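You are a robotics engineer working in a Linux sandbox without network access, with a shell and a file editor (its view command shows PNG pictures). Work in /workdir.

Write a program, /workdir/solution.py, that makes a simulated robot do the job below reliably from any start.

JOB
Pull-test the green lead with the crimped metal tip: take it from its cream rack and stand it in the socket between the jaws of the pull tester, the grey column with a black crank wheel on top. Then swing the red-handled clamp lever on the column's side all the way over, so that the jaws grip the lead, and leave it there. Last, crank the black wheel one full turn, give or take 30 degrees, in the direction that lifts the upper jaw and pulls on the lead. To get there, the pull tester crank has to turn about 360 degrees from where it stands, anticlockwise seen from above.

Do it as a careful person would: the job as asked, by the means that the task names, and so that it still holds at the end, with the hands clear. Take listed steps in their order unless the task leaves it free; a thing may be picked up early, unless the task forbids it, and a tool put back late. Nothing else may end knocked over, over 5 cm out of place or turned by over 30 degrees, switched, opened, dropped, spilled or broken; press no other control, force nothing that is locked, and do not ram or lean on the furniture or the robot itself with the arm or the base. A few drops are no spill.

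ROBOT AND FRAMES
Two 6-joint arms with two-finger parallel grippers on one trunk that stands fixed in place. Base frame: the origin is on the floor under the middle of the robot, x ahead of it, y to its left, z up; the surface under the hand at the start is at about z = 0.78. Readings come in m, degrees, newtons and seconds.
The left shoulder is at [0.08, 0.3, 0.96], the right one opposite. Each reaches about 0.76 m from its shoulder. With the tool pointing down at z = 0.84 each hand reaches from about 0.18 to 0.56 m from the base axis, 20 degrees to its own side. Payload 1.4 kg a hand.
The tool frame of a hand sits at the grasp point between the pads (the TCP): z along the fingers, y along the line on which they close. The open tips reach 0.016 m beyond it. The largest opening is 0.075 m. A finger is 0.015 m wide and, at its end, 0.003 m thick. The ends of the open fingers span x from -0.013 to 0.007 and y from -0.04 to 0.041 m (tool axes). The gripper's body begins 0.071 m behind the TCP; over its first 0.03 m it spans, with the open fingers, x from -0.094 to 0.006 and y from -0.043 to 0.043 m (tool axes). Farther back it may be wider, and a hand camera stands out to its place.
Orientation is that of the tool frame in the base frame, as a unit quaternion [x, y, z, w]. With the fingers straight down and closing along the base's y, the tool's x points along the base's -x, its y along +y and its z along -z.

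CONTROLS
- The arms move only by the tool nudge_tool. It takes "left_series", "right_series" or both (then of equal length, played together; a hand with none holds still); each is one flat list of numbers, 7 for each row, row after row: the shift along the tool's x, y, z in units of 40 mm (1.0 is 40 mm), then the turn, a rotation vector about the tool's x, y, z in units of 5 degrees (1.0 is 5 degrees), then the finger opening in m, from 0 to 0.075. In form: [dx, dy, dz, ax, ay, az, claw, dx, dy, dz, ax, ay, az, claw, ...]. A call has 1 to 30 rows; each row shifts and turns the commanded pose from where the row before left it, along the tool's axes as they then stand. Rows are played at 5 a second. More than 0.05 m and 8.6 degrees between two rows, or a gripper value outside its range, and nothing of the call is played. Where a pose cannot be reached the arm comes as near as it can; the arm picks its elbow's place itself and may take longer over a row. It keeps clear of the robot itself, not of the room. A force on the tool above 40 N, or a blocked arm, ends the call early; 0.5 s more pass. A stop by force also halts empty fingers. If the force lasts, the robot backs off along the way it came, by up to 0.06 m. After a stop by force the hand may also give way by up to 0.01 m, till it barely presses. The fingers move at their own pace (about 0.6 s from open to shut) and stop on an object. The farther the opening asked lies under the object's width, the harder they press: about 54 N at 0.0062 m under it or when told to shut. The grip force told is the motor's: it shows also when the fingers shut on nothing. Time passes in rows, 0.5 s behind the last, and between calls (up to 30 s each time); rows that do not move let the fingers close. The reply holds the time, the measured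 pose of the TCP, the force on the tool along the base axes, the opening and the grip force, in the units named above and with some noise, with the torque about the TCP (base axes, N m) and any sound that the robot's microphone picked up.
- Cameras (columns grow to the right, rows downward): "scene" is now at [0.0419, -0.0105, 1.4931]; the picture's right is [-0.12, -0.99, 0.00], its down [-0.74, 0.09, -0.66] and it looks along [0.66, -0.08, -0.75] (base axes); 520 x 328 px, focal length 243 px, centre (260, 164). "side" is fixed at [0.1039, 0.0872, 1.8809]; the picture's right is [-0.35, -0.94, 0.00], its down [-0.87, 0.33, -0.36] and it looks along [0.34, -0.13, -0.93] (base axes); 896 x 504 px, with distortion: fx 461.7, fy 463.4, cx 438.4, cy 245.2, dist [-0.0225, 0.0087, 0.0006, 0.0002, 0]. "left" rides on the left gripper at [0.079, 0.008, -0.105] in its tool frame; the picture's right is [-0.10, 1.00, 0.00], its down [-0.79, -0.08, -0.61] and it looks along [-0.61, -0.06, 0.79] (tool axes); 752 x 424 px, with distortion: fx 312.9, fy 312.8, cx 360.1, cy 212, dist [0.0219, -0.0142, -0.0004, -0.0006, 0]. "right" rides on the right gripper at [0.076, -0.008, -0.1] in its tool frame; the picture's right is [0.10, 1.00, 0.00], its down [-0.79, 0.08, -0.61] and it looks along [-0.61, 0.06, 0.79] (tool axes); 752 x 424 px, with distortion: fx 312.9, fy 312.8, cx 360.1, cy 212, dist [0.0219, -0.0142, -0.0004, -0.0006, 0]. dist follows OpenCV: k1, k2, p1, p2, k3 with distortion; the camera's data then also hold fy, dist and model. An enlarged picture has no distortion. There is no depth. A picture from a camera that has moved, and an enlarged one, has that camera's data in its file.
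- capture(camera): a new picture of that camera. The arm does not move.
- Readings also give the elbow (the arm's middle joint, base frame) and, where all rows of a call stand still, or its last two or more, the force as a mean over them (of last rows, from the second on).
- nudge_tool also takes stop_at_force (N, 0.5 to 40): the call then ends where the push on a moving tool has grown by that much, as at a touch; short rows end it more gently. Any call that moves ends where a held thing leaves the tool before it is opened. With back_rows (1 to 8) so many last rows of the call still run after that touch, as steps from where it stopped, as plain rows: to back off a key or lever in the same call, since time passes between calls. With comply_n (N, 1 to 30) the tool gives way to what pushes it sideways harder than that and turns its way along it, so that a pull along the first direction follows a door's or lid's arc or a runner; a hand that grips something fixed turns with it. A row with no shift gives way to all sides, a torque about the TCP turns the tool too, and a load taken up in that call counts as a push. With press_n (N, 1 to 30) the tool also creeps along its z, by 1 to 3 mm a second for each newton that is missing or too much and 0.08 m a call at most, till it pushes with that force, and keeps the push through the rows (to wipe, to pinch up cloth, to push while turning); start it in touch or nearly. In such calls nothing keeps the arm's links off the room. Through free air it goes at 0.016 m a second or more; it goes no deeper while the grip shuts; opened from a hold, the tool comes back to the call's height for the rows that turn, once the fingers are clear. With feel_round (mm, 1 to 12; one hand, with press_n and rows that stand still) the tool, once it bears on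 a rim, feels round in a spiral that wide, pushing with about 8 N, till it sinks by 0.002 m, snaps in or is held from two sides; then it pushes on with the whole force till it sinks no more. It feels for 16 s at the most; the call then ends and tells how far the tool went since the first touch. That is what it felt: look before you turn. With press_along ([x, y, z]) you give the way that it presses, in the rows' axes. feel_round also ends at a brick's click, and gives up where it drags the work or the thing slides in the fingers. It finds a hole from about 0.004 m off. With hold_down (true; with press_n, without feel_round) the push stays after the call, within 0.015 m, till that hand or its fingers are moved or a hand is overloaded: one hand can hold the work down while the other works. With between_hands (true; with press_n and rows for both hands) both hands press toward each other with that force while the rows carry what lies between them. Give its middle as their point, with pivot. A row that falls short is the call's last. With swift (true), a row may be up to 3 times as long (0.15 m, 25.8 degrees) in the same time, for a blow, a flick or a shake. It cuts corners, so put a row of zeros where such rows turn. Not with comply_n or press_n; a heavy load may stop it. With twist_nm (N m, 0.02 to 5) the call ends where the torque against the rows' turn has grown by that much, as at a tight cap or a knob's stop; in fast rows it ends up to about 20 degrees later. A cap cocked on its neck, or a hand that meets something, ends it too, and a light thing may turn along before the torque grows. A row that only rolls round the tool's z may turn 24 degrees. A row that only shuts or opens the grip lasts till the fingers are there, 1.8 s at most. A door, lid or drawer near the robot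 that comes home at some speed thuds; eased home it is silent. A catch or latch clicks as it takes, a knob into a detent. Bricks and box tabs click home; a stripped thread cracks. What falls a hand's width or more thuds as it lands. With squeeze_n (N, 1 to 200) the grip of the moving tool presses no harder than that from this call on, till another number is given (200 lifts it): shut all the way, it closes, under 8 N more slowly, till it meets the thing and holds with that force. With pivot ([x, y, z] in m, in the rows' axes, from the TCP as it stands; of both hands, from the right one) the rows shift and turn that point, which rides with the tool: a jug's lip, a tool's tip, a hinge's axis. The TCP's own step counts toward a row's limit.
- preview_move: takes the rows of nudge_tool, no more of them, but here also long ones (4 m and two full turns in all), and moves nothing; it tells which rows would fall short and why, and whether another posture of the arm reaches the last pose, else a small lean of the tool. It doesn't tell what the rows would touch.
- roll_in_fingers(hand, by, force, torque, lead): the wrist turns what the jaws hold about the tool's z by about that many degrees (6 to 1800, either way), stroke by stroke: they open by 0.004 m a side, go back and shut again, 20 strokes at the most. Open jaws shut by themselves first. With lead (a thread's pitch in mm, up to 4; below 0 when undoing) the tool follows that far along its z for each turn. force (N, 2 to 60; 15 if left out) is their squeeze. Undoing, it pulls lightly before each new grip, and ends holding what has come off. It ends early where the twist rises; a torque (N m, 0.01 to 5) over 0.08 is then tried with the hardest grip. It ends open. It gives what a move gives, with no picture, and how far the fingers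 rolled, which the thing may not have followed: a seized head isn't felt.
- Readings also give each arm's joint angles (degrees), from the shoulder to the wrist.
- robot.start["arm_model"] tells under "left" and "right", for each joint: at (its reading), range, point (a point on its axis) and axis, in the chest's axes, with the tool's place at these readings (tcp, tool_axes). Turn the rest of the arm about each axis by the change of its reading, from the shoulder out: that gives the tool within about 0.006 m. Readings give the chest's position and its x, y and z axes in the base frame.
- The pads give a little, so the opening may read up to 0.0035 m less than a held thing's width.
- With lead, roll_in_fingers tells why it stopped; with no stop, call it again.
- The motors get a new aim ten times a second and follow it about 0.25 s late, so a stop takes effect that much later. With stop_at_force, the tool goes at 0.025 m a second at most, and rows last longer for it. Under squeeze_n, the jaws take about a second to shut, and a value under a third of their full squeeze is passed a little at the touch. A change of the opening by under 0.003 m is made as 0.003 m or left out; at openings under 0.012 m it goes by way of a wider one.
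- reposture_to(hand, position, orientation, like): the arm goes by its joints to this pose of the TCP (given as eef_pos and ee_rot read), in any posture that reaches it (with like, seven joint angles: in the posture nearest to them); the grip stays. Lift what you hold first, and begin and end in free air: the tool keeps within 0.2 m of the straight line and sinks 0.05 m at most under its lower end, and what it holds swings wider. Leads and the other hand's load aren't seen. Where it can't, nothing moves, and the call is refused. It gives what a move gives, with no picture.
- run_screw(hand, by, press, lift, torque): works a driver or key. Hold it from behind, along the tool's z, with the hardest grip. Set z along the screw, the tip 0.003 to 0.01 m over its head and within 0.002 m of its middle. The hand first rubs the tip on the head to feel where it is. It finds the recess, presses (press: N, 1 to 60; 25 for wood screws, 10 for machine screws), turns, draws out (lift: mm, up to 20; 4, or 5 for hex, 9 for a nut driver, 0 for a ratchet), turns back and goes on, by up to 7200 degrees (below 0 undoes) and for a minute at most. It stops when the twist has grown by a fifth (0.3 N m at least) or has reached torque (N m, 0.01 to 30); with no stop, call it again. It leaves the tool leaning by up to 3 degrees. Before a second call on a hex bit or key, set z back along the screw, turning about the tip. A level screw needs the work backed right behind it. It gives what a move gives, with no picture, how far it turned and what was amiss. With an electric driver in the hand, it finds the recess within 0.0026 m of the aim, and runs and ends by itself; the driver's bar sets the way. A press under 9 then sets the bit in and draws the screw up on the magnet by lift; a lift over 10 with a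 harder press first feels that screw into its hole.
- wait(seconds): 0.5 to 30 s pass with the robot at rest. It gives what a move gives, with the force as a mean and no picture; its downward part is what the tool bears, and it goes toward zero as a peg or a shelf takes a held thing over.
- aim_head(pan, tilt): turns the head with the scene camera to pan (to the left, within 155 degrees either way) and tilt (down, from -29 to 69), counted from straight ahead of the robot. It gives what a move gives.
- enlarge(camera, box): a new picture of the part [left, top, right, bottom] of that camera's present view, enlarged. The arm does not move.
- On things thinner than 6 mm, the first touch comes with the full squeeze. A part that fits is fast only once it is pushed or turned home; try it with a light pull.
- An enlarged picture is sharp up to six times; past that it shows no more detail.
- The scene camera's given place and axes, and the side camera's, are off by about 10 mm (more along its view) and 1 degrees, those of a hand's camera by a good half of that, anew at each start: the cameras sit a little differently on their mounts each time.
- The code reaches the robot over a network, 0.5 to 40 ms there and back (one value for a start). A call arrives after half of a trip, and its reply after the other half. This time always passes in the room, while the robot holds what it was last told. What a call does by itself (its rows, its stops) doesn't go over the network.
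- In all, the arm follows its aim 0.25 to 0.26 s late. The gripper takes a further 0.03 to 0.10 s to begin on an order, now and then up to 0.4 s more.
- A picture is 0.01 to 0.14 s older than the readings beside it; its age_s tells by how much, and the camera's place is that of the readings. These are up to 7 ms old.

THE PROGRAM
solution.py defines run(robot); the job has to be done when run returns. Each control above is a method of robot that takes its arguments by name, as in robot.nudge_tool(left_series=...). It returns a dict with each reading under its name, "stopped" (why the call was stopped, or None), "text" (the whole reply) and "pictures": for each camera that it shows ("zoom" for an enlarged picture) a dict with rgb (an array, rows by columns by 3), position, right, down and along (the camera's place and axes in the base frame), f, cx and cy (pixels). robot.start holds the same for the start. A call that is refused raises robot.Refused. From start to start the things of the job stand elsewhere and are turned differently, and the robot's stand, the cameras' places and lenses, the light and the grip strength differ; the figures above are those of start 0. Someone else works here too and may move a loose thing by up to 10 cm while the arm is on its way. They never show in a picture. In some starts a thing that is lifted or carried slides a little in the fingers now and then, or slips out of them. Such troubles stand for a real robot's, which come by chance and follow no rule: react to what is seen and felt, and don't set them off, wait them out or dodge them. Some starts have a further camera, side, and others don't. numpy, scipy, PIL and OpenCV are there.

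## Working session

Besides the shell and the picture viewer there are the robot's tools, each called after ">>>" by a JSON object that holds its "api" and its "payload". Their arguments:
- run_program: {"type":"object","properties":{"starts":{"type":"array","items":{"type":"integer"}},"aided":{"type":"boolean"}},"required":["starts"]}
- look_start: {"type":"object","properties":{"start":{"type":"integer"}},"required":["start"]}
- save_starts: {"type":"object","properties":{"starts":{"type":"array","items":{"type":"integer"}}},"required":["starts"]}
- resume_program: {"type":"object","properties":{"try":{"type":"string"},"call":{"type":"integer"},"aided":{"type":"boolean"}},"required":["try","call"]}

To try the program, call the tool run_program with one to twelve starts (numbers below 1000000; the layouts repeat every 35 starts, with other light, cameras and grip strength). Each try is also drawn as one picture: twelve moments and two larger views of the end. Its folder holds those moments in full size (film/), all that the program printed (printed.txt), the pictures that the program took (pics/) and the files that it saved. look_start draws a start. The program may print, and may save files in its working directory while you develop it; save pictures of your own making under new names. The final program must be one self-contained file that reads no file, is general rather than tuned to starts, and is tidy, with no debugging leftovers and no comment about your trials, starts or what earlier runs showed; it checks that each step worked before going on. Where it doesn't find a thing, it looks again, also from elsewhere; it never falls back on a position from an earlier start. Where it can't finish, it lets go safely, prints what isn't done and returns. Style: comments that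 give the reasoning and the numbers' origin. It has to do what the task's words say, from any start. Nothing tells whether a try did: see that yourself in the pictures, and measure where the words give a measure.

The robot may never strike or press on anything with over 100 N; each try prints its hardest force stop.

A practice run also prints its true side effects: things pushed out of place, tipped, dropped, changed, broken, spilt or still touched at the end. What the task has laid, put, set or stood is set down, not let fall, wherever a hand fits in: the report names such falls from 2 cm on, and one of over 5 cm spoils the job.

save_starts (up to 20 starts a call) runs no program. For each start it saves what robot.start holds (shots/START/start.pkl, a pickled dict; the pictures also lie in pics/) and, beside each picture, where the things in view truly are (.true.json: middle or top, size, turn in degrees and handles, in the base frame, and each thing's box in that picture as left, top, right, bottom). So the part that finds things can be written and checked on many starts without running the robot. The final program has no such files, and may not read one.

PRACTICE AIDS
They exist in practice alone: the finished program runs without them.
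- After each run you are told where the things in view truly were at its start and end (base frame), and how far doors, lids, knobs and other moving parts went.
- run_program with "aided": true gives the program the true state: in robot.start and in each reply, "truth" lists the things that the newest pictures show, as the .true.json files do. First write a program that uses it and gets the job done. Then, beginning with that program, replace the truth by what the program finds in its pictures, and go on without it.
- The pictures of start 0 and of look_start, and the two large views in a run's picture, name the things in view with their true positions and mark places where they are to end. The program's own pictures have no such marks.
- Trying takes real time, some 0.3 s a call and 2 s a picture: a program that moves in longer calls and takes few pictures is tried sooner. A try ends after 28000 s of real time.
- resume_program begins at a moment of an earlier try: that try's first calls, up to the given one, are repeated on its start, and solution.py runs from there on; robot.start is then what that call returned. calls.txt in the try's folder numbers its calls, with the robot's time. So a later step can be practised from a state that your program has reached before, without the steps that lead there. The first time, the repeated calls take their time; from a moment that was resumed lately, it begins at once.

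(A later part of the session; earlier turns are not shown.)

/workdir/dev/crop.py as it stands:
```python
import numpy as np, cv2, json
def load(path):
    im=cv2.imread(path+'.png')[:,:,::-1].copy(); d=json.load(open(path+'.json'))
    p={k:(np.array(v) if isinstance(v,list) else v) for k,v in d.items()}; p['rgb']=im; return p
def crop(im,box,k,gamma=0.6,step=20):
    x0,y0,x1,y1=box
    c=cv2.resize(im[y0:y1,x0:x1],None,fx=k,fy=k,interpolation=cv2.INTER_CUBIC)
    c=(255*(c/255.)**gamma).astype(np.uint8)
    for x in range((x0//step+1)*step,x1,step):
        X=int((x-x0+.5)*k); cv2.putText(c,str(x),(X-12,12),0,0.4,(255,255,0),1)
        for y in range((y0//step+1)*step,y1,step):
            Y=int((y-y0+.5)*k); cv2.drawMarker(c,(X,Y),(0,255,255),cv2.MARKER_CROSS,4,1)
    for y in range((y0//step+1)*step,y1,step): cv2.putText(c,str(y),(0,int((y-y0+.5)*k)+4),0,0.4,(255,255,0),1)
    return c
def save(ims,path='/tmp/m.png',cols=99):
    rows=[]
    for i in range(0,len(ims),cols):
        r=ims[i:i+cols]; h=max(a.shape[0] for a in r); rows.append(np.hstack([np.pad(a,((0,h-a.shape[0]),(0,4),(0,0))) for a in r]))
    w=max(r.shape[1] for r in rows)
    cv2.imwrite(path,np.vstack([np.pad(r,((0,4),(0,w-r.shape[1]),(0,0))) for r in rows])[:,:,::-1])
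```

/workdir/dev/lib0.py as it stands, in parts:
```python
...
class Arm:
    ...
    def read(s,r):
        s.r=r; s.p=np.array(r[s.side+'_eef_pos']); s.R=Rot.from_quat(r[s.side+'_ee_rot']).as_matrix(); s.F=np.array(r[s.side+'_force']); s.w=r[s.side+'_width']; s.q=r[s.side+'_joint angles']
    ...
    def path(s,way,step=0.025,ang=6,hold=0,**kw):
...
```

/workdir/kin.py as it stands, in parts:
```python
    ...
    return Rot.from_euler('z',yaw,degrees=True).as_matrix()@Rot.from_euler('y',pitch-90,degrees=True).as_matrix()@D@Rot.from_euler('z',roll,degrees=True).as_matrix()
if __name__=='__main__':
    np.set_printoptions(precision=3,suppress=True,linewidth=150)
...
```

View /tmp/m.png

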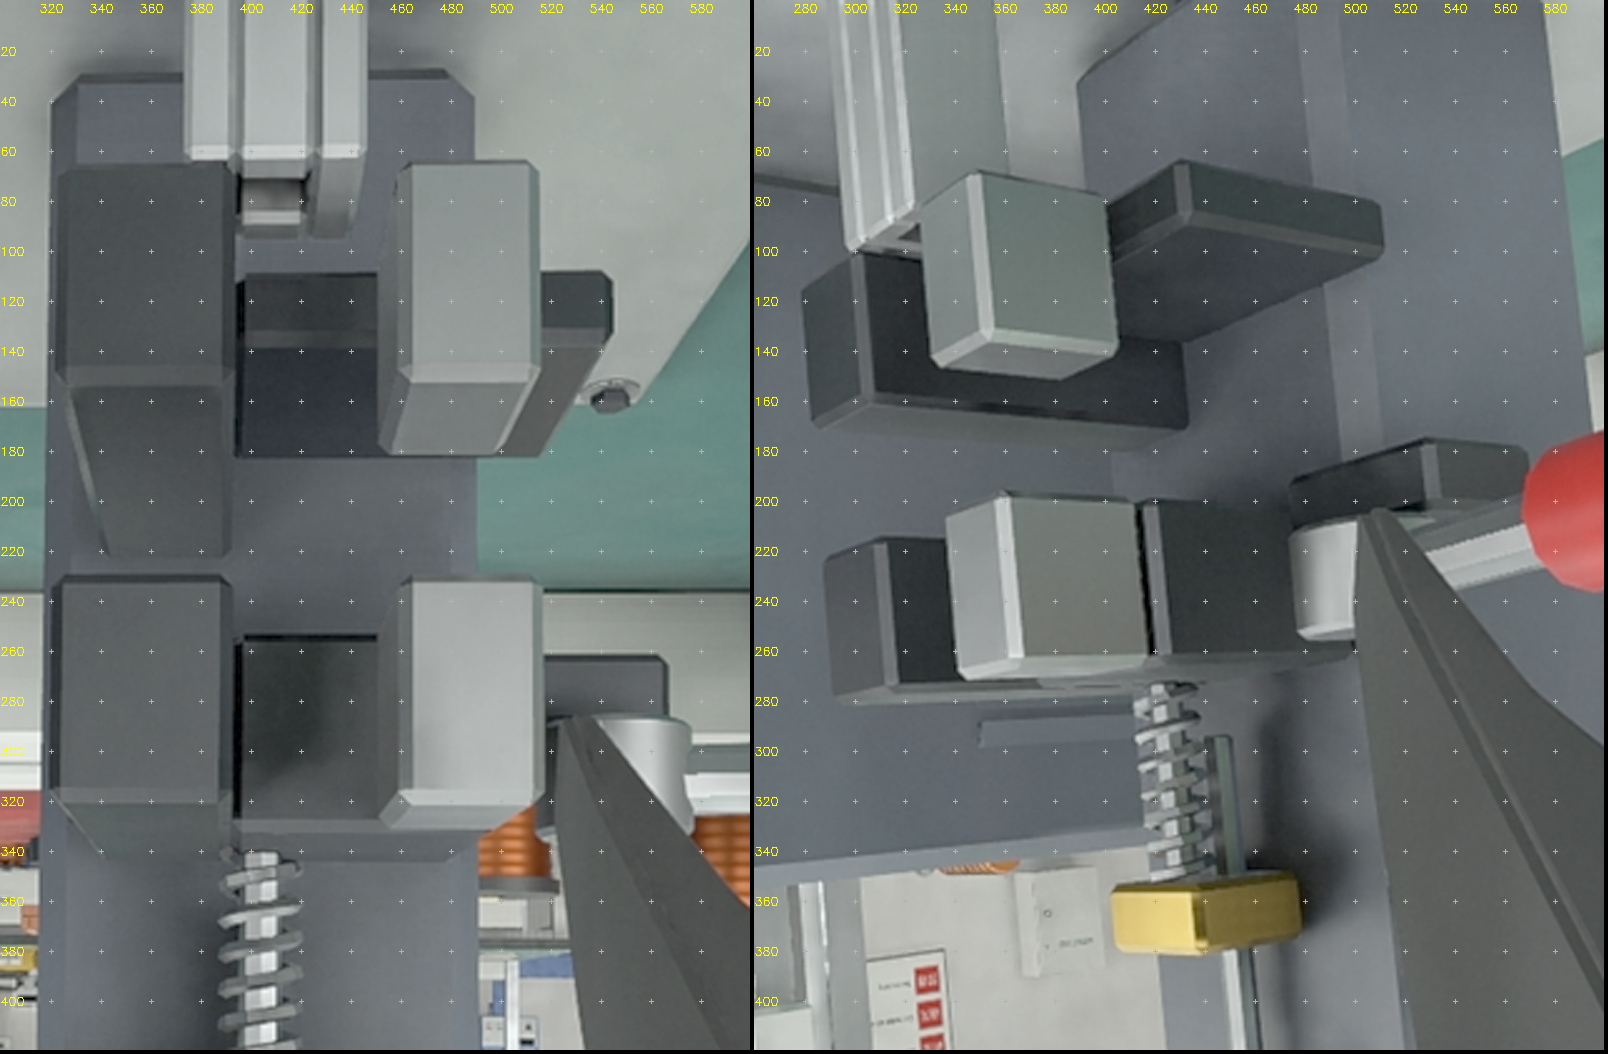

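View /tmp/m1.png

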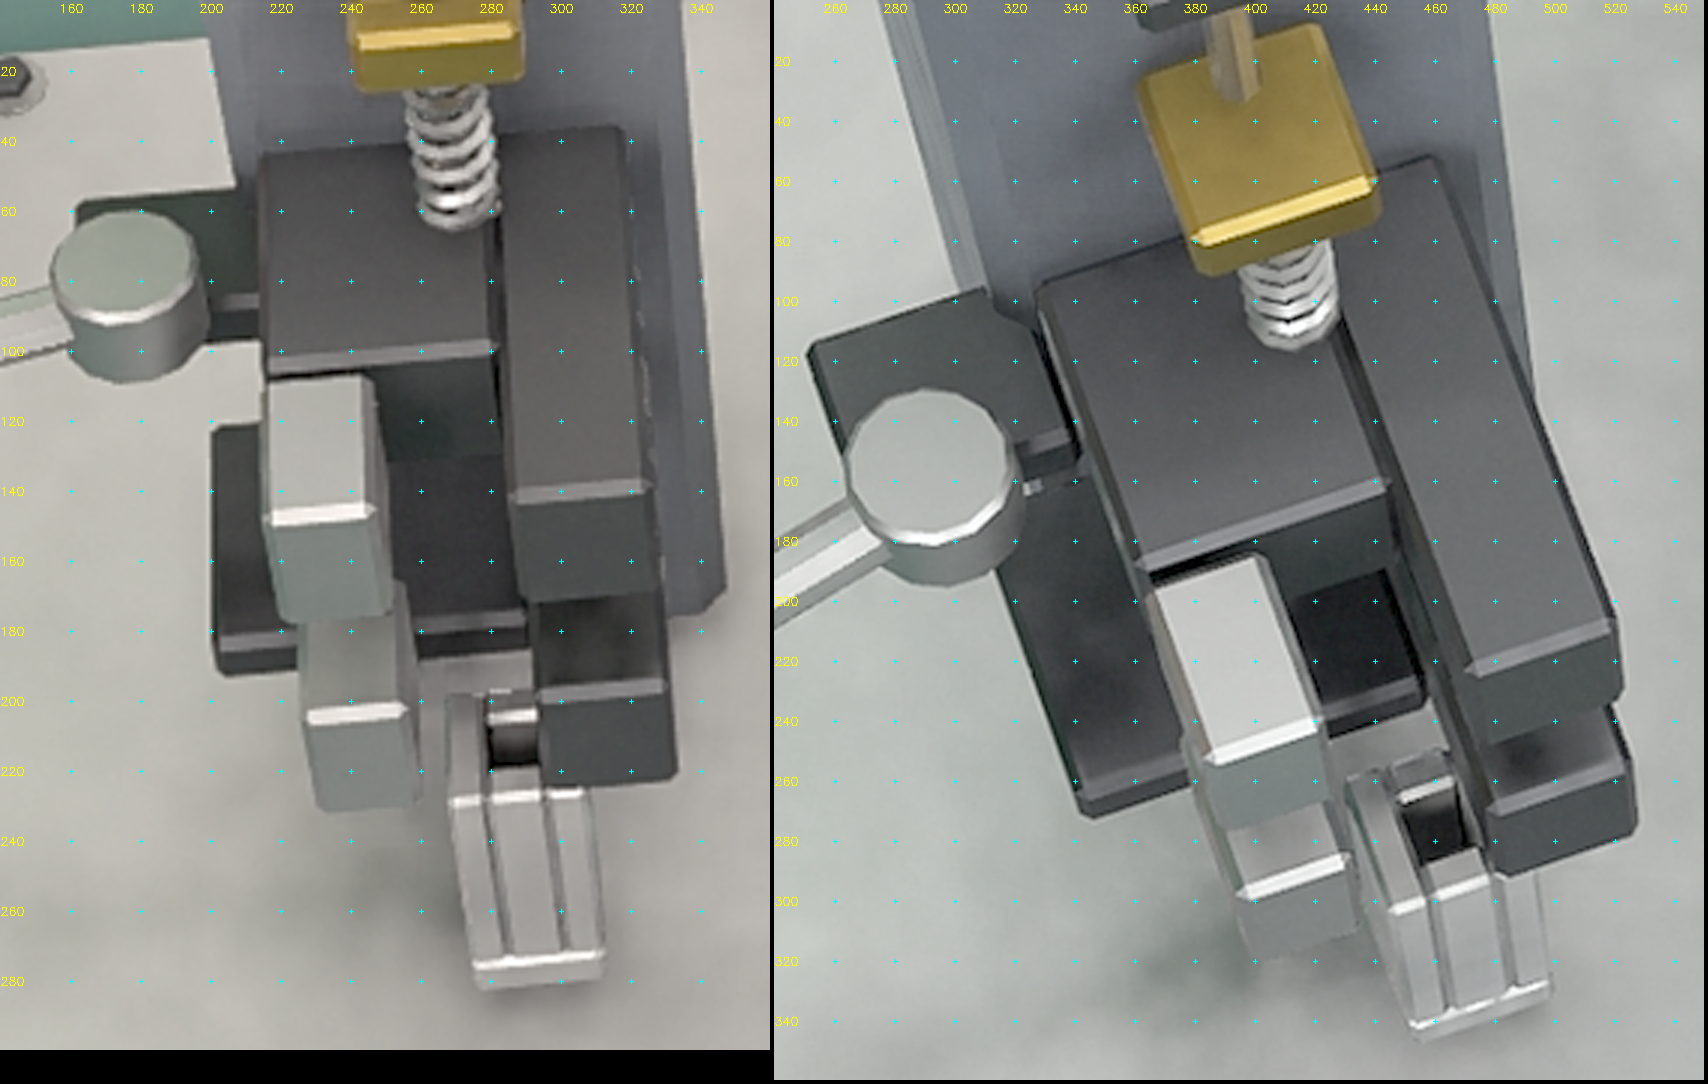

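```bash
cd /workdir; cat > dev/ba.py <<'E'
import sys; sys.path.insert(0,'/workdir/dev')
from crop import *
from scipy.optimize import least_squares
from scipy.spatial.transform import Rotation as Rot
b='/workdir/runs/005_start0/pics/'
S=np.array([.51,.02,.80])
V={k:load(b+k) for k in('010_zoom','017_zoom','001_zoom','002_zoom','020_zoom')}
P0=dict(c=1.5,mx=12,my=8,mz=13,fx0=-12,fx1=55,fy0=-24,fy1=-4,fz=13,px=10.5,pz=44,nx=11,ny=11,nz=6,hx0=14,hy1=30,sx0=18,sy1=42,sz0=45,sz1=55,cx0=56,cy=32,base=-10,cc=5)
# expressions in mm
O={'010_zoom':[
 ('1-mx,22-my+c,107-mz+c',464,232),('1-mx,22+my-c,107-mz+c',513,232),('1-mx,22+my-c,107+mz-c',513,315),('1-mx,22-my+c,107+mz-c',464,315),
 ('1-mx,22-my+c,59-mz+c',464,65.5),('1-mx,22+my-c,59-mz+c',511,64.5),('1-mx,22+my-c,59+mz-c',511,145),('1-mx,22-my+c,59+mz-c',464,146),
 ('fx0,fy0+c,107-fz+c',325,233),('fx0,fy1-c,107-fz+c',388,233),('fx0,fy1-c,107+fz-c',388,314),('fx0,fy0+c,107+fz-c',325,315),
 ('fx0,fy0+c,59-fz+c',329,66),('fx0,fy1-c,59-fz+c',388,66),('fx0,fy1-c,59+fz-c',388,145),('fx0,fy0+c,59+fz-c',328,146),
 ('-px,-px+1,pz-1',377,57.5),('-px,px-1,pz-1',443,57),('px-1,px-1,pz',439,94),('1+mx-c,22-my+c,59+mz',455,181),('1+mx-c,22+my-c,59+mz',500,181),
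 ('sx0,sy1-c,sz0+c',540,108),('sx0,sy1-c,sz1-c',540,131),('cx0,-cy+cc,base',331,29),('cx0,cy-cc,base',478,27),('cx0,fy0+c,59+fz',344,222)],
 '017_zoom':[('1-mx+c,22+my,107-mz+c',362,198),('1-mx+c,22+my,107+mz-c',367,262),('1+mx-c,22+my,107+mz-c',415,262),('1+mx-c,22+my,107-mz+c',411,201),
 ('1-mx+c,22+my,59-mz+c',351,69),('1-mx+c,22+my,59+mz-c',356,131),('1+mx-c,22+my,59+mz-c',404,136),('1+mx-c,22+my,59-mz+c',399,76),
 ('1-mx,22-my+c,107-mz+c',337,207),('1-mx,22-my+c,107+mz-c',341,267),('fx0,fy0+c,107-fz+c',288,224),('fx0,fy0+c,107+fz-c',291,275),('fx0,fy0+c,59+fz-c',282,166),('fx0,fy0+c,59-fz+c',279,115),
 ('hx0+c,hy1,107-fz+c',421,200),('hx0+c,hy1,107+fz-c',425,260),('sx0+c,sy1,sz0+c',434,64),('sx0+c,sy1,sz1-c',435,84),('cx0,sy1,sz1-c',511,97),('cx0,sy1,sz0+c',510,82),
 ('47-nx,-ny+c,161-nz+c',403,355),('47+nx-c,ny,161+nz-c',478,371),('47+nx-c,ny,161-nz+c',476,350),('cx0,-cy+cc,base',390,30),('-px,-px+1,pz-1',297,96)],
 '001_zoom':[('1-mx+c,22+my-c,107+mz',217,145),('1-mx+c,22-my+c,107+mz',244,143),('1+mx-c,22+my-c,107+mz',217,109),('1+mx-c,22-my+c,107+mz',242,107),
 ('fx0+c,fy1-c,107+fz',287,139),('fx0+c,fy0+c,107+fz',323,136),('fx1-c,fy0+c,107+fz',315,36),('fx1-c,hy1-c,107+fz',216,43),('hx0+c,hy1-c,107+fz',218,101),
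 ('1-mx+c,22+my-c,59+mz',228,202),('1-mx+c,22-my+c,59+mz',253,200),('fx0+c,fy0+c,59+fz',328,193),('-px+1,px-1,pz',270,227),('-px+1,-px+1,pz',306,224),('px-1,px-1,pz',268,199),
 ('47-nx+c,ny-c,161+nz',242,10),('47-nx+c,-ny+c,161+nz',285,7),('sx0+c,sy1-c,sz1',203,181),('40,50,118',175,76),('-px,px-1,base',276,282)],
 '002_zoom':[('1-mx+c,22+my-c,107+mz',386,249),('1-mx+c,22-my+c,107+mz',419,238),('1+mx-c,22+my-c,107+mz',367,196),('1+mx-c,22-my+c,107+mz',399,185),
 ('fx0+c,fy1-c,107+fz',473,220),('fx0+c,fy0+c,107+fz',516,206),('fx1-c,fy0+c,107+fz',458,52),('fx1-c,hy1-c,107+fz',330,94),('hx0+c,hy1-c,107+fz',362,184),
 ('1-mx+c,22+my-c,59+mz',397,294),('1-mx+c,22-my+c,59+mz',428,284),('fx0+c,fy0+c,59+fz',520,252),('-px+1,px-1,pz',446,300),('px-1,px-1,pz',432,259),
 ('47-nx+c,ny-c,161+nz',382,77),('47-nx+c,-ny+c,161+nz',436,59),('47+nx-c,-ny+c,161+nz',420,8),('47+nx-c,ny-c,161+nz',365,25),('sx0+c,sy1-c,sz1',343,264),('-px,px-1,base',454,346)]}
O['001_zoom'].pop(-2)
names=list(P0); keys=list(O)
def cam(k,x):
    p=V[k]; R=np.array([p['right'],p['down'],p['along']]); C=(p['position']-S)*1000
    return R@Rot.from_rotvec(np.radians(x[:3])).as_matrix().T, C+x[3:]
def res(x):
    P=dict(zip(names,x)); r=[]
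    for i,k in enumerate(keys):
        d=x[len(names)+6*i:][:6]; R,C=cam(k,d); p=V[k]
        for e,u,v in O[k]:
            X=R@(np.array(eval(e,{},P),float)-C); r+=[p['cx']+p['f']*X[0]/X[2]-u,p['cy']+p['f']*X[1]/X[2]-v]
        r+=list(d[:3]/3)+list(d[3:]/15)
    return np.r_[r,(x[:len(names)]-list(P0.values()))/20]
s=least_squares(res,np.r_[list(P0.values()),np.zeros(6*len(keys))],loss='soft_l1')
print({n:round(v,2) for n,v in zip(names,s.x.tolist())}); print(s.x[len(names):].reshape(-1,6).round(2)); print(np.sort(abs(s.fun))[::-1][:10],np.median(abs(s.fun)))
import pickle; pickle.dump({k:cam(k,s.x[len(names)+6*i:][:6]) for i,k in enumerate(keys)},open('/tmp/cams.pkl','wb'))
E
python3 dev/ba.py
```

```text
{'c': 1.46, 'mx': 12.87, 'my': 8.08, 'mz': 13.1, 'fx0': -11.99, 'fx1': 59.48, 'fy0': -24.78, 'fy1': -4.53, 'fz': 12.97, 'px': 10.48, 'pz': 44.96, 'nx': 12.52, 'ny': 11.92, 'nz': 5.85, 'hx0': 16.37, 'hy1': 30.01, 'sx0': 15.35, 'sy1': 44.7, 'sz0': 45.62, 'sz1': 55.87, 'cx0': 58.4, 'cy': 33.23, 'base': -7.14, 'cc': 3.77}
[[ -3.74  -3.34   1.88 -10.97 -11.32  -3.11]
 [ -2.38  -2.23   1.66 -10.44  -1.19  -1.46]
 [ -0.09   0.14   0.39   2.24  -1.1   -4.1 ]
 [ -0.75   1.03   0.34   1.43   5.37  11.51]]
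[3.72315069 3.18220674 2.47643119 1.79662175 1.77469778 1.60969114
 1.54677085 1.36583774 1.36233333 1.31940011] 0.28728565992349786
```

```bash
cd /workdir; cat > dev/bp.py <<'E'
import sys; sys.path.insert(0,'/workdir/dev')
from crop import *
import pickle
C=pickle.load(open('/tmp/cams.pkl','rb'))
def ray(p,k,u,v):
    R,c=C[k]; return c,R.T@np.array([(u-p['cx'])/p['f'],(v-p['cy'])/p['f'],1])
def at(p,k,u,v,ax,val):
    c,d=ray(p,k,u,v); return (c+d*(val-c[ax])/d[ax]).round(1)
def tri(*a):
    A=np.zeros((3,3)); b=np.zeros(3)
    for c,d in a:
        d=d/np.linalg.norm(d); M=np.eye(3)-np.outer(d,d); A+=M; b+=M@c
    return np.linalg.solve(A,b).round(1)
sd=load('runs/004_start0/pics/003_zoom'); sc=load('runs/004_start0/pics/001_zoom'); L=load('runs/005_start0/pics/009_left'); L2=load('runs/005_start0/pics/016_left')
for n,(u,v) in dict(pl_fl=(362,488),pl_bl=(249,159),pl_fr=(893,305),bolt_fl=(367,471),bolt_bl=(263,163),bolt_fr=(877,296),box_fl=(622,351),box_bl=(526,125),box_fr=(826,290)).items(): print(n,at(sd,'002_zoom',u,v,2,-8))
print('box top fl',tri(ray(sd,'002_zoom',626,262),ray(sc,'001_zoom',374,189)),'box top bl',at(sc,'001_zoom',356,43,2,120))
print('wheel',[at(sd,'002_zoom',u,v,2,228) for u,v in((302,78),(391,156),(483,80),(391,72))])
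print('handle',[at(sd,'002_zoom',u,v,2,228) for u,v in((449,52),(479,50),(465,64))])
print('lever',[at(sd,'002_zoom',u,v,2,110) for u,v in((245,325),(260,348),(294,296),(307,320))])
print('crank handle front view',[at(load('runs/005_start0/pics/009_left'),'010_zoom',u,v,0,95) for u,v in((315,350),(335,350))])
print('box front',[at(L,'010_zoom',u,v,0,-30) for u,v in((181,226),(181,100),(178,10),(153,124),(150,190),(193,100))])
E
python3 dev/bp.py
```

```text
pl_fl [-61.   97.3  -8. ]
pl_bl [205.9  99.3  -8. ]
pl_fr [ -61.8 -298.8   -8. ]
bolt_fl [-50.7  90.4  -8. ]
bolt_bl [199.2  90.7  -8. ]
bolt_fr [ -51.5 -290.9   -8. ]
box_fl [ -28.4 -104.5   -8. ]
box_bl [ 163.4 -100.8   -8. ]
box_fr [ -34.7 -258.3   -8. ]
box top fl [-31.1 -99.4 155.8] box top bl [ 205.5 -109.   120. ]
wheel [array([115.4,  49.6, 228. ]), array([ 49. ,  16.3, 228. ]), array([ 78.2, -49.8, 228. ]), array([101.6,  -0.6, 228. ])]
handle [array([102.8, -37. , 228. ]), array([ 98.1, -54.1, 228. ]), array([ 92. , -43.3, 228. ])]
lever [array([ 29. , 131.5, 110. ]), array([ 10.9, 127. , 110. ]), array([ 37.4,  96.9, 110. ]), array([ 18.9,  93.9, 110. ])]
crank handle front view [array([ 95. , -54.2, 244.7]), array([ 95. , -36.7, 244.3])]
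box front [array([ -30. , -101.1,  139.5]), array([ -30. , -104.2,   74.6]), array([ -30. , -108.1,   26. ]), array([ -30. , -118.3,   87.2]), array([ -30. , -118. ,  121.4]), array([-30. , -97.8,  74.7])]
```

```bash
cd /workdir; cat > dev/vis.py <<'E'
import itertools
import cv2
import numpy as np
from scipy.spatial import ConvexHull
from scipy.spatial.transform import Rotation as Rot


def unit(v):
    return v / np.linalg.norm(v, axis=-1, keepdims=True)


def turn(axis, degrees):
    return Rot.from_euler(axis, degrees, degrees=True).as_matrix()


def block(x0, x1, y0, y1, z0, z1, bevel):
    """Corners of a box with bevelled edges."""
    mid = np.array([x0 + x1, y0 + y1, z0 + z1]) / 2
    half = np.array([x1 - x0, y1 - y0, z1 - z0]) / 2
    return np.array([mid + np.array(s) * (half - bevel * (np.arange(3) != k))
                     for s in itertools.product((-1, 1), repeat=3) for k in range(3)])


def rod(a, b, radius, sides=24):
    """Corners of a round rod from a to b."""
    a, b = np.array(a, float), np.array(b, float)
    u = unit(np.cross(b - a, [0.3, 0.9, 0.3]))
    v = unit(np.cross(b - a, u))
    t = np.arange(sides)[:, None] * 2 * np.pi / sides
    ring = radius * (np.cos(t) * u + np.sin(t) * v)
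    return np.vstack([a + ring, b + ring])


class Shape:
    """Convex parts (corners in mm, spacing of edge samples in mm) and the edges that they show."""

    def __init__(self, parts):
        self.planes, rows = [], []
        for k, (corners, gap) in enumerate(parts):
            hull = ConvexHull(corners)
            self.planes.append(np.unique(hull.equations.round(5), axis=0))
            for i, (tri, near) in enumerate(zip(hull.simplices, hull.neighbors)):
                for m, j in enumerate(near):
                    n1, n2 = hull.equations[i, :3], hull.equations[j, :3]
                    if j < i or n1 @ n2 > 0.9999 or not gap:
                        continue
                    a, b = corners[np.delete(tri, m)]
                    n = int(np.linalg.norm(b - a) / gap + 0.4)
                    rows += [np.r_[a + (b - a) * (s + 0.5) / n, unit(b - a), n1, n2, k] for s in range(n)]
        rows = np.array(rows)
        self.at, self.way, self.n1, self.n2 = (rows[:, i:i + 3] for i in (0, 3, 6, 9))
        self.part = rows[:, 12]
        self.crease = (self.n1 * self.n2).sum(1) < 0.85

    def hidden(self, points, eye, own=None):
        """Which points lie behind a part, seen from eye."""
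        sight = eye - points
        out = np.zeros(len(points), bool)
        for k, planes in enumerate(self.planes):
            rate = sight @ planes[:, :3].T
            rate[np.abs(rate) < 1e-9] = 1e-9
            t = -(points @ planes[:, :3].T + planes[:, 3] + 0.05) / rate
            enter = np.where(rate < 0, t, 0).max(1).clip(0)
            leave = np.where(rate > 0, t, 1).min(1)
            out |= (enter < leave) & (True if own is None else own != k)
        return out

    def edges(self, eye):
        sight = eye - self.at
        f1, f2 = (sight * self.n1).sum(1) > 0, (sight * self.n2).sum(1) > 0
        i = np.flatnonzero((f1 != f2) | (f1 & f2 & self.crease))
        i = i[~self.hidden(self.at[i], eye, self.part[i])]
        return self.at[i], self.way[i], (f1 != f2)[i]


class View:
    """An undistorted picture with its camera's place (mm) and axes (rows: right, down, along)."""

    def __init__(self, picture):
        self.f, self.c = picture['f'], np.array([picture['cx'], picture['cy']])
        self.rgb = np.ascontiguousarray(picture['rgb'])
        if 'dist' in picture:
            K = np.array([[self.f, 0, self.c[0]], [0, picture['fy'], self.c[1]], [0, 0, 1]])
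            K2 = K.copy()
            K2[1, 1] = self.f
            maps = cv2.initUndistortRectifyMap(K, np.array(picture['dist']), None, K2, self.rgb.shape[1::-1], cv2.CV_32FC1)
            self.rgb = cv2.remap(self.rgb, *maps, cv2.INTER_CUBIC, borderMode=cv2.BORDER_REPLICATE)
        self.eye = np.array(picture['position']) * 1000
        self.axes = Rot.from_matrix([picture['right'], picture['down'], picture['along']]).as_matrix()
        self.size = np.array(self.rgb.shape[1::-1])

    def pixel(self, local):
        return self.c + self.f * local[..., :2] / local[..., 2:]

    def ray(self, uv):
        uv = np.asarray(uv, float)
        return unit(np.concatenate([(uv - self.c) / self.f, np.ones(uv.shape[:-1] + (1,))], -1))
E
cat > dev/model.py <<'E'
def tester_parts(P,lever=0,crank=0):
    globals().update(P)
    arm = turn('z', 104.5+lever) @ [1, 0, 0]
    hub = np.array([40, 50, 110])
    knob=np.array([95,0,0])+turn('z',crank)@[0,-45,0]
    parts=[]
    for z in (59,107):
        parts+=[(block(mx0,mx1,22-my,22+my,z-mz,z+mz,c),2),(block(fx0,fx1,fy0,fy1,z-mz,z+mz,c),2)]
    parts+=[(block(hx0,fx1,fy1,hy1,107-mz,107+mz,c),3),(block(sx0,fx1,fy1,sy1,sz0,sz1,c),3),
      (block(-px,px,-px,-4.5,0,pz,pc),2),(block(-px,px,4.5,px,0,pz,pc),2),(block(-px,-4.5,-4.5,4.5,0,pz,pc),2),(block(4.5,px,-4.5,4.5,0,pz,pc),2),(block(-px,px,-px,px,base,0,pc),2),
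      (block(47-nx,47+nx,-ny,ny,161-nz,161+nz,nc),2),(block(cx0,cx1,-cy,cy,base,cz,cc),4),
      (block(bx0,bx1,by0,by1,base,bz,bc),5),(block(plx0,plx1,ply0,ply1,-20,base,plc),5),
      (rod([95,0,wz0],[95,0,wz1],wr),8),(rod(knob+[0,0,wz1],knob+[0,0,kz],kr),3),
      (rod(hub+l0*arm,hub+l1*arm,lr),2),(rod(hub-[0,0,hz],hub+[0,0,hz],hr),3),(rod(hub+hr*arm,hub+l0*arm,ar),2),
      (block(tx0,fx1,ty0,ty1,tz0,tz1,c),3),(rod([47,0,167],[47,0,tpz],2.5),3),(rod([47,0,120],[47,0,155],6.5),0)]
    return parts
P0=dict(c=1.5,mx0=-12,mx1=14,my=8,mz=13,fx0=-12,fx1=60,fy0=-24.5,fy1=-4.5,hx0=16,hy1=30,sx0=15,sy1=45,sz0=46,sz1=56,px=10.5,pz=45,pc=1.2,base=-8,nx=12.5,ny=12,nz=6,nc=1.5,cx0=60,cx1=130,cy=35,cz=215,cc=4,
 bx0=-30,bx1=170,by0=-260,by1=-100,bz=152,bc=6,plx0=-60,plx1=210,ply0=-300,ply1=100,plc=2,wz0=222,wz1=234,wr=54,kz=294,kr=9,l0=47,l1=81,lr=9,hz=8,hr=10,ar=4,tx0=30,ty0=30,ty1=58,tz0=92,tz1=102,tpz=205)
E
cat > dev/ov.py <<'E'
import sys; sys.path.insert(0,'/workdir/dev')
from crop import *
from vis import *
exec(open('/workdir/dev/model.py').read())
def overlay(v,R,C,shape,k=2,gamma=.7):
    im=cv2.resize(v.rgb,None,fx=k,fy=k,interpolation=cv2.INTER_CUBIC); im=(255*(im/255.)**gamma).astype(np.uint8)
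    X,W,sil=shape.edges(C); Y=(X-C)@R.T; ok=Y[:,2]>20; uv=v.pixel(Y[ok])
    for (a,b),s in zip(uv,sil[ok]):
        if abs(a)<3000 and abs(b)<3000: cv2.circle(im,(int(((a+.5)*k-.5)*16),int(((b+.5)*k-.5)*16)),14,(255,0,255) if s else (0,255,255),-1,cv2.LINE_AA,4)
    return im
if __name__=='__main__':
    import pickle
    Cs=pickle.load(open('/tmp/cams.pkl','rb')); sh=Shape(tester_parts(P0))
    ims=[]
    for f,k,z in(('005_start0/pics/009_left','010_zoom',1.3),('005_start0/pics/016_left','017_zoom',1.3),('004_start0/pics/001_zoom','001_zoom',1.8),('004_start0/pics/003_zoom','002_zoom',1.15)):
        ims.append(overlay(View(load('runs/'+f)),*Cs[k],sh,z))
    save(ims,cols=2)
E
python3 dev/ov.py
```

```text
(no output)
```

View /tmp/m.png

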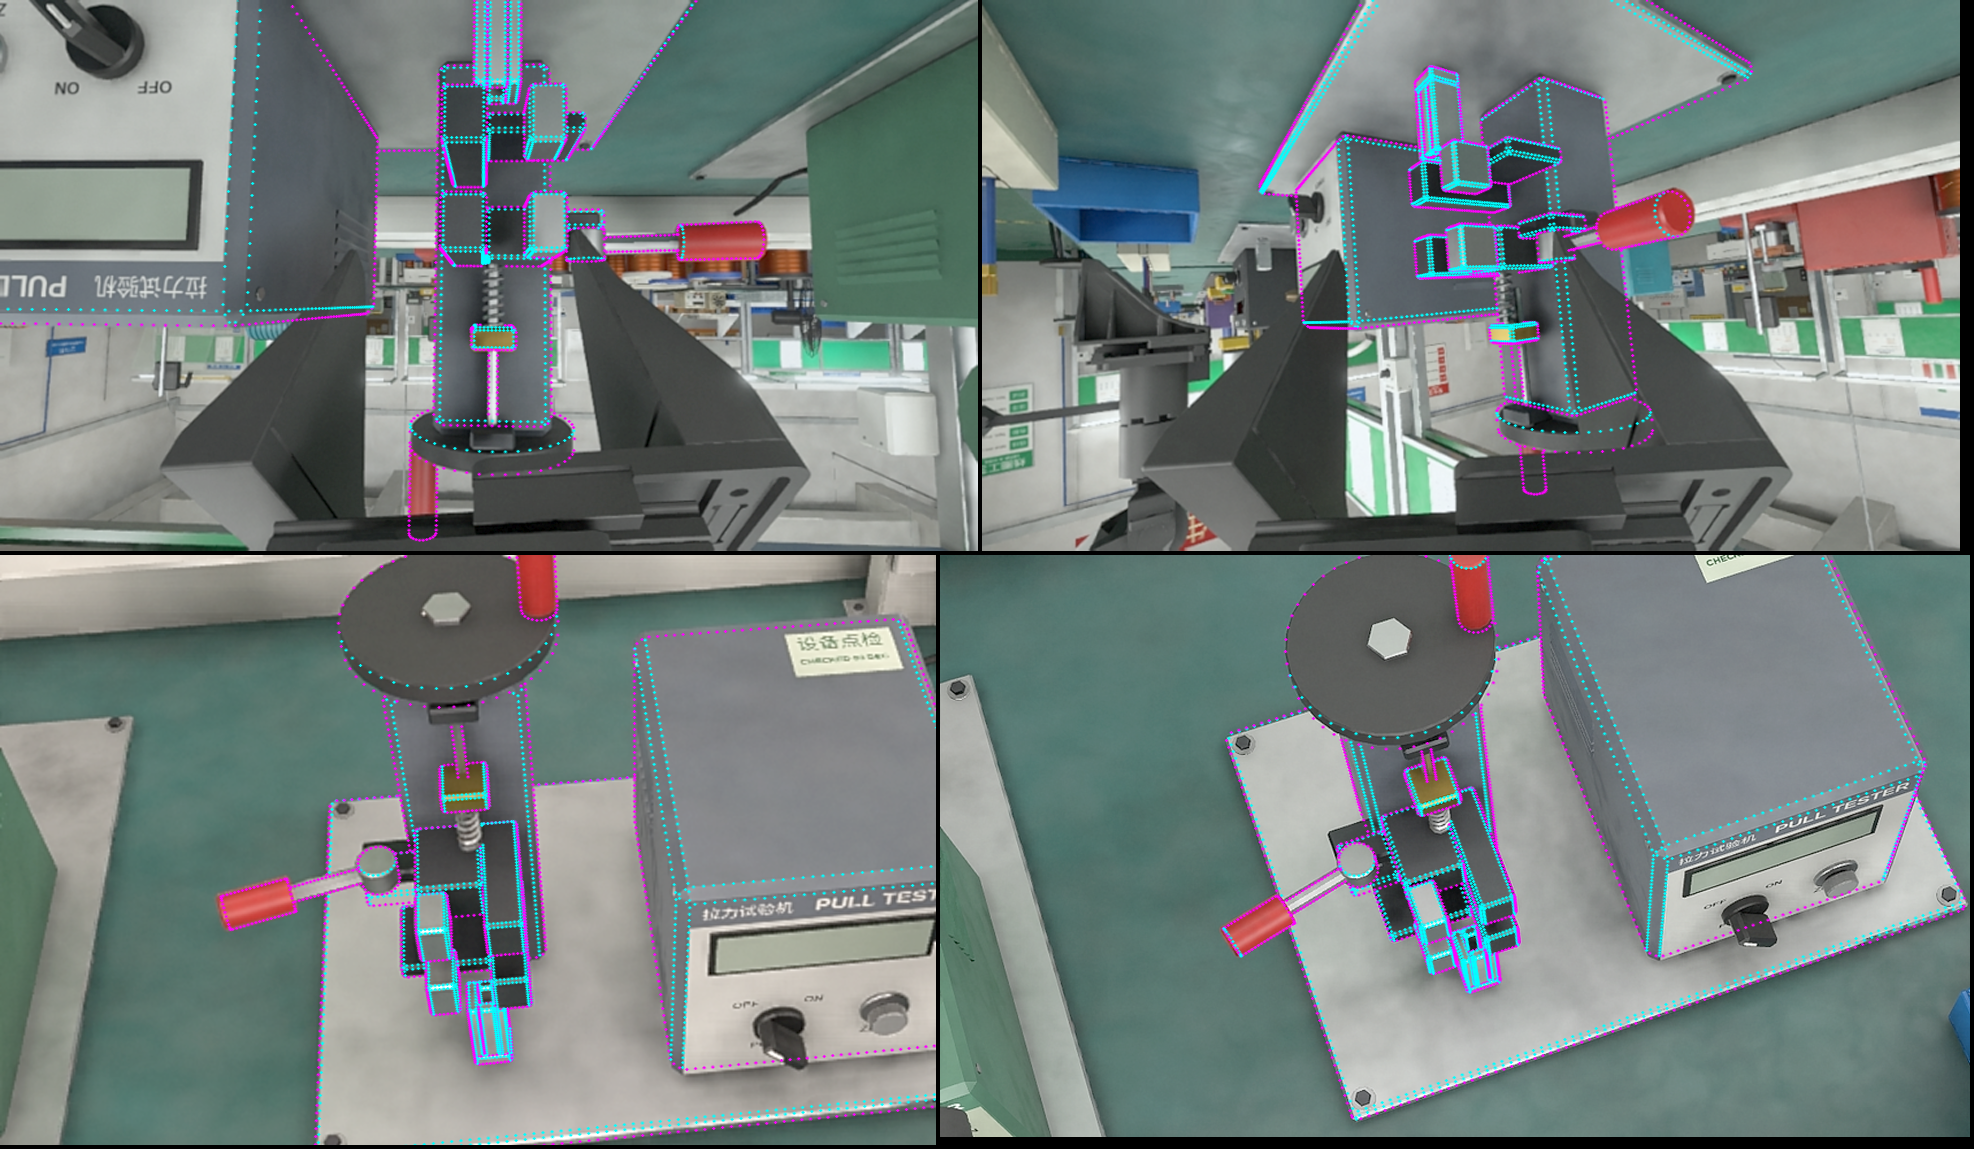

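```bash
cd /workdir; cat >> dev/vis.py <<'E'

    def field(self, blur):
        """Edge strength and doubled edge direction at each pixel."""
        if not hasattr(self, 'fields'):
            self.fields = {}
        if blur not in self.fields:
            im = np.sqrt(self.rgb.astype(np.float32) / max(np.percentile(self.rgb, 95), 1))
            im = cv2.GaussianBlur(im, (0, 0), blur)
            gx, gy = (cv2.Scharr(im, cv2.CV_32F, *d) * blur / 32 for d in ((1, 0), (0, 1)))
            xx, yy, xy = (gx * gx).sum(2), (gy * gy).sum(2), (gx * gy).sum(2)
            size = np.sqrt(xx + yy) + 1e-6
            self.fields[blur] = np.dstack([size, (xx - yy) / size ** 2, 2 * xy / size ** 2]).astype(np.float32)
        return self.fields[blur]


def sample(image, uv):
    uv = np.asarray(uv, np.float32)
    return cv2.remap(image, uv[..., 0], uv[..., 1], cv2.INTER_LINEAR)


class Fit:
    """A camera's place and axes in the frame of a shape, found by laying the shape's edges on the picture's."""

    def __init__(self, view, shape, axes, eye, blind=None):
        self.view, self.shape, self.axes, self.eye, self.blind = view, shape, axes, eye, blind
        self.score = 0

    def local(self, points):
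        return (np.asarray(points, float) - self.eye) @ self.axes.T

    def pixel(self, points):
        return self.view.pixel(self.local(points))

    def outline(self, margin=-3):
        points, ways, rim = self.shape.edges(self.eye)
        X, W = self.local(points), ways @ self.axes.T
        X[:, 2] = X[:, 2].clip(1)
        uv = self.view.pixel(X)
        along = W[:, :2] - X[:, :2] / X[:, 2:] * W[:, 2:]
        keep = ((uv > -margin) & (uv < self.view.size + margin)).all(1) & (np.linalg.norm(along, axis=1) > 0.2)
        if self.blind is not None:
            keep &= ~self.blind(X / X[:, 2:])
        normal = unit(along[keep])[:, ::-1] * [1, -1]
        return X[keep], uv[keep], normal, np.where(rim[keep], 1, 0.5)

    def move(self, step):
        """Turn (radians) and shift (mm) the shape in the camera's axes."""
        self.axes = Rot.from_rotvec(step[:3]).as_matrix() @ self.axes
        self.eye = self.eye - self.axes.T @ step[3:]

    def profiles(self, reach, blur):
        X, uv, n, weight = self.outline()
        f = self.view.f
        g = np.c_[n, -(n * X[:, :2]).sum(1) / X[:, 2]] * f / X[:, 2:]
        J = np.c_[np.cross(X, g), g]
        d = np.arange(-reach, reach + 0.1, 0.5)
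        m = sample(self.view.field(blur), uv[:, None] + d[:, None] * n[:, None])
        agree = m[..., 1] * (n[:, :1] ** 2 - n[:, 1:] ** 2) + m[..., 2] * 2 * n[:, :1] * n[:, 1:]
        return J, weight, d, m[..., 0], agree

    def search(self, spread, blur):
        """Cross-entropy search for the step that puts most of the edges on edges of the same direction."""
        J, weight, d, size, agree = self.profiles(3 * spread, blur)
        table = size / (size + 0.03) * agree * np.abs(agree) * weight[:, None]
        table[:, [0, -1]] = 0
        cov = np.linalg.inv(J.T @ J / len(J) / spread ** 2 * 2 + np.diag([0.1 ** -2] * 3 + [15. ** -2] * 3))
        rng, mean, rows = np.random.default_rng(0), np.zeros(6), np.arange(len(J))
        for _ in range(10):
            steps = mean + rng.standard_normal((200, 6)) @ np.linalg.cholesky(cov).T
            cells = np.rint((steps @ J.T - d[0]) * 2).astype(int).clip(0, len(d) - 1)
            best = steps[np.argsort(-table[rows, cells].sum(1))[:25]]
            cov = 0.3 * cov + 0.7 * (best - mean).T @ (best - mean) / len(best)
            mean = best.mean(0)
        self.move(mean)

    def polish(self, blur=0.9):
        """Least squares to the nearest edge; score is the share of the outline that lies within a pixel of one."""
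        for reach in (2.5, 2, 1.5, 1.5, 1.2, 1.2):
            J, weight, d, size, agree = self.profiles(4, blur)
            mid, before, after = size[:, 1:-1], size[:, :-2], size[:, 2:]
            peak = (mid > before) & (mid >= after) & (agree[:, 1:-1] > 0.7) & (mid > 0.008)
            where = d[1:-1] + 0.25 * (after - before) / np.maximum(2 * mid - before - after, 1e-9)
            worth = peak * mid / (mid + 0.02) * (1 - (where / reach) ** 2).clip(0) ** 2
            pick = np.arange(len(J)), worth.argmax(1)
            w, miss = worth[pick] * weight, np.where(worth[pick] > 0, where[pick], 0)
            H = (J.T * w) @ J + np.diag([0.01 ** -2] * 3 + [2. ** -2] * 3)
            self.move(np.linalg.solve(H, (J.T * w) @ miss))
        self.score = w.sum() / weight.sum()
        return self

    def refine(self, spread):
        while spread > 1.4:
            self.search(spread, round(max(0.9, spread / 3.5), 1))
            spread /= 2
        return self.polish()


def find(view, shape, axes, eye, centre, shift, rolls, scales, blind=None, tries=4):
    """The best Fit within shift pixels of a guess, over rolls (degrees) and scales about the point centre."""
    m = view.field(1.2)
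    m = cv2.GaussianBlur(m[..., 1:] * (m[..., :1] / (m[..., :1] + 0.03)), (0, 0), 1.5)
    pad = 2 * int(shift / 2)
    m = np.pad(m[::2, ::2], ((pad // 2,) * 2, (pad // 2,) * 2, (0, 0)))
    found = []
    for roll, scale in itertools.product(rolls, scales):
        sight = unit(centre - eye)
        fit = Fit(view, shape, axes @ Rot.from_rotvec(sight * np.radians(roll)).as_matrix(), centre + (eye - centre) / scale, blind)
        X, uv, n, weight = fit.outline(0)
        if len(uv) < 50:
            continue
        stamp = np.zeros((m.shape[0] - pad, m.shape[1] - pad, 2), np.float32)
        cell = np.minimum(np.rint(uv / 2).astype(int), np.array(stamp.shape[1::-1]) - 1)
        np.add.at(stamp, (cell[:, 1], cell[:, 0]), np.c_[n[:, 0] ** 2 - n[:, 1] ** 2, 2 * n[:, 0] * n[:, 1]] * weight[:, None])
        match = cv2.matchTemplate(m, stamp, cv2.TM_CCORR) / weight.sum()
        for _ in range(2):
            _, top, _, (x, y) = cv2.minMaxLoc(match)
            found.append((top, fit, np.array([2 * x - pad, 2 * y - pad])))
            match[max(y - 4, 0):y + 5, max(x - 4, 0):x + 5] = -1
    fits = []
    for top, fit, offset in sorted(found, key=lambda a: -a[0])[:tries]:
        a = unit(fit.local(centre))
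        b = view.ray(fit.pixel(centre) + offset)
        fit = Fit(view, shape, Rot.from_rotvec(np.cross(a, b)).as_matrix() @ fit.axes, fit.eye, blind)
        fits.append(fit.refine(7))
    return max(fits, key=lambda fit: fit.score, default=None)
E
cat > dev/t1.py <<'E'
import sys,time,glob,pickle; sys.path.insert(0,'/workdir/dev')
from ov import *
np.set_printoptions(precision=1,suppress=True,linewidth=150)
P0.update(tx0=46,ty1=60,fx1=60)
sh=Shape(tester_parts(P0)); S=np.array([510,20,800.])
out={}
for f in ['004_start0/pics/001_zoom','004_start0/pics/003_zoom']+['005_start0/pics/'+k for k in '001_zoom 002_zoom 007_left 009_left 010_zoom 016_left 017_zoom 019_left 020_zoom 025_right 026_zoom'.split()]+['006_start2/pics/'+k for k in '005_left 020_left 019_zoom'.split()]:
    v=View(load('runs/'+f)); t=time.time()
    fit=find(v,sh,v.axes,v.eye-S,np.array([20,0,90.]),v.f*0.17,(-4,0,4),(.93,1,1.07))
    print(f,round(fit.score,3),fit.eye-(v.eye-S),np.degrees(Rot.from_matrix(fit.axes.T@v.axes).as_rotvec()),round(time.time()-t,1))
    out[f]=(fit.axes,fit.eye)
pickle.dump(out,open('/tmp/fits.pkl','wb'))
E
python3 dev/t1.py
```

```text
Traceback (most recent call last):
  File "/workdir/dev/t1.py", line 9, in <module>
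    fit=find(v,sh,v.axes,v.eye-S,np.array([20,0,90.]),v.f*0.17,(-4,0,4),(.93,1,1.07))
  File "/workdir/dev/vis.py", line 197, in find
    m = view.field(1.2)
  File "/workdir/dev/vis.py", line 106, in field
    gx, gy = (cv2.Scharr(im, cv2.CV_32F, *d) * blur / 32 for d in ((1, 0), (0, 1)))
    ^^^^^^
  File "/workdir/dev/vis.py", line 106, in <genexpr>
    gx, gy = (cv2.Scharr(im, cv2.CV_32F, *d) * blur / 32 for d in ((1, 0), (0, 1)))
              ~~~~~~~~~~^^^^^^^^^^^^^^^^^^^^
cv2.error: OpenCV(4.12.0) /io/opencv/modules/imgproc/src/filter.simd.hpp:3096: error: (-213:The function/feature is not implemented) Unsupported combination of buffer format (=22), and destination format (=21) in function 'getLinearColumnFilter'
```

```bash
cd /workdir; sed -i 's|im = np.sqrt(self.rgb.astype(np.float32) / max(np.percentile(self.rgb, 95), 1))|im = np.sqrt(self.rgb / max(np.percentile(self.rgb, 95), 1)).astype(np.float32)|' dev/vis.py; python3 dev/t1.py
```

```text
004_start0/pics/001_zoom 0.328 [ 0.  -1.8 -7.6] [-0.1 -0.1  0.4] 1.3
004_start0/pics/003_zoom 0.302 [-8.8  6.   5.7] [-0.8  0.4  0.3] 1.5
005_start0/pics/001_zoom 0.354 [ 6.   0.1 -6.6] [-0.1  0.3  0.2] 1.2
005_start0/pics/002_zoom 0.333 [1.7 3.3 5.2] [-0.6  0.9  0.3] 1.4
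005_start0/pics/007_left 0.314 [-10.  -10.4  -4.5] [-3.3 -3.4  2.3] 1.2
005_start0/pics/009_left 0.282 [-10.8 -10.2  -5.4] [-3.7 -3.9  1.6] 1.2
005_start0/pics/010_zoom 0.317 [-11.6 -10.9  -5.5] [-3.7 -4.   1.7] 1.1
005_start0/pics/016_left 0.28 [-11.5  -3.6  -1.3] [-2.1 -2.3  2.2] 1.3
005_start0/pics/017_zoom 0.347 [-12.6  -4.7  -1. ] [-2.  -2.3  2.5] 1.2
005_start0/pics/019_left 0.285 [-10.7  -0.8   0.5] [-0.5 -2.6  2.4] 1.3
005_start0/pics/020_zoom 0.338 [-10.9  -0.3   0.4] [-0.5 -2.5  2.4] 1.3
005_start0/pics/025_right 0.259 [ -8.5 -16.    6.9] [-1.5 -2.8  0.7] 1.3
005_start0/pics/026_zoom 0.366 [ -8.5 -15.1   8.2] [-1.9 -2.7  0.6] 1.2
006_start2/pics/005_left 0.209 [ 0.4  0.4 -6.2] [ 0.  -1.  -2.4] 1.6
006_start2/pics/020_left 0.271 [ 0.7 -0.7  0.1] [-1.2 -3.4 -0.8] 1.7
006_start2/pics/019_zoom 0.322 [ 0.1 11.5  0.4] [ 0.   0.7 -0.3] 1.8
```

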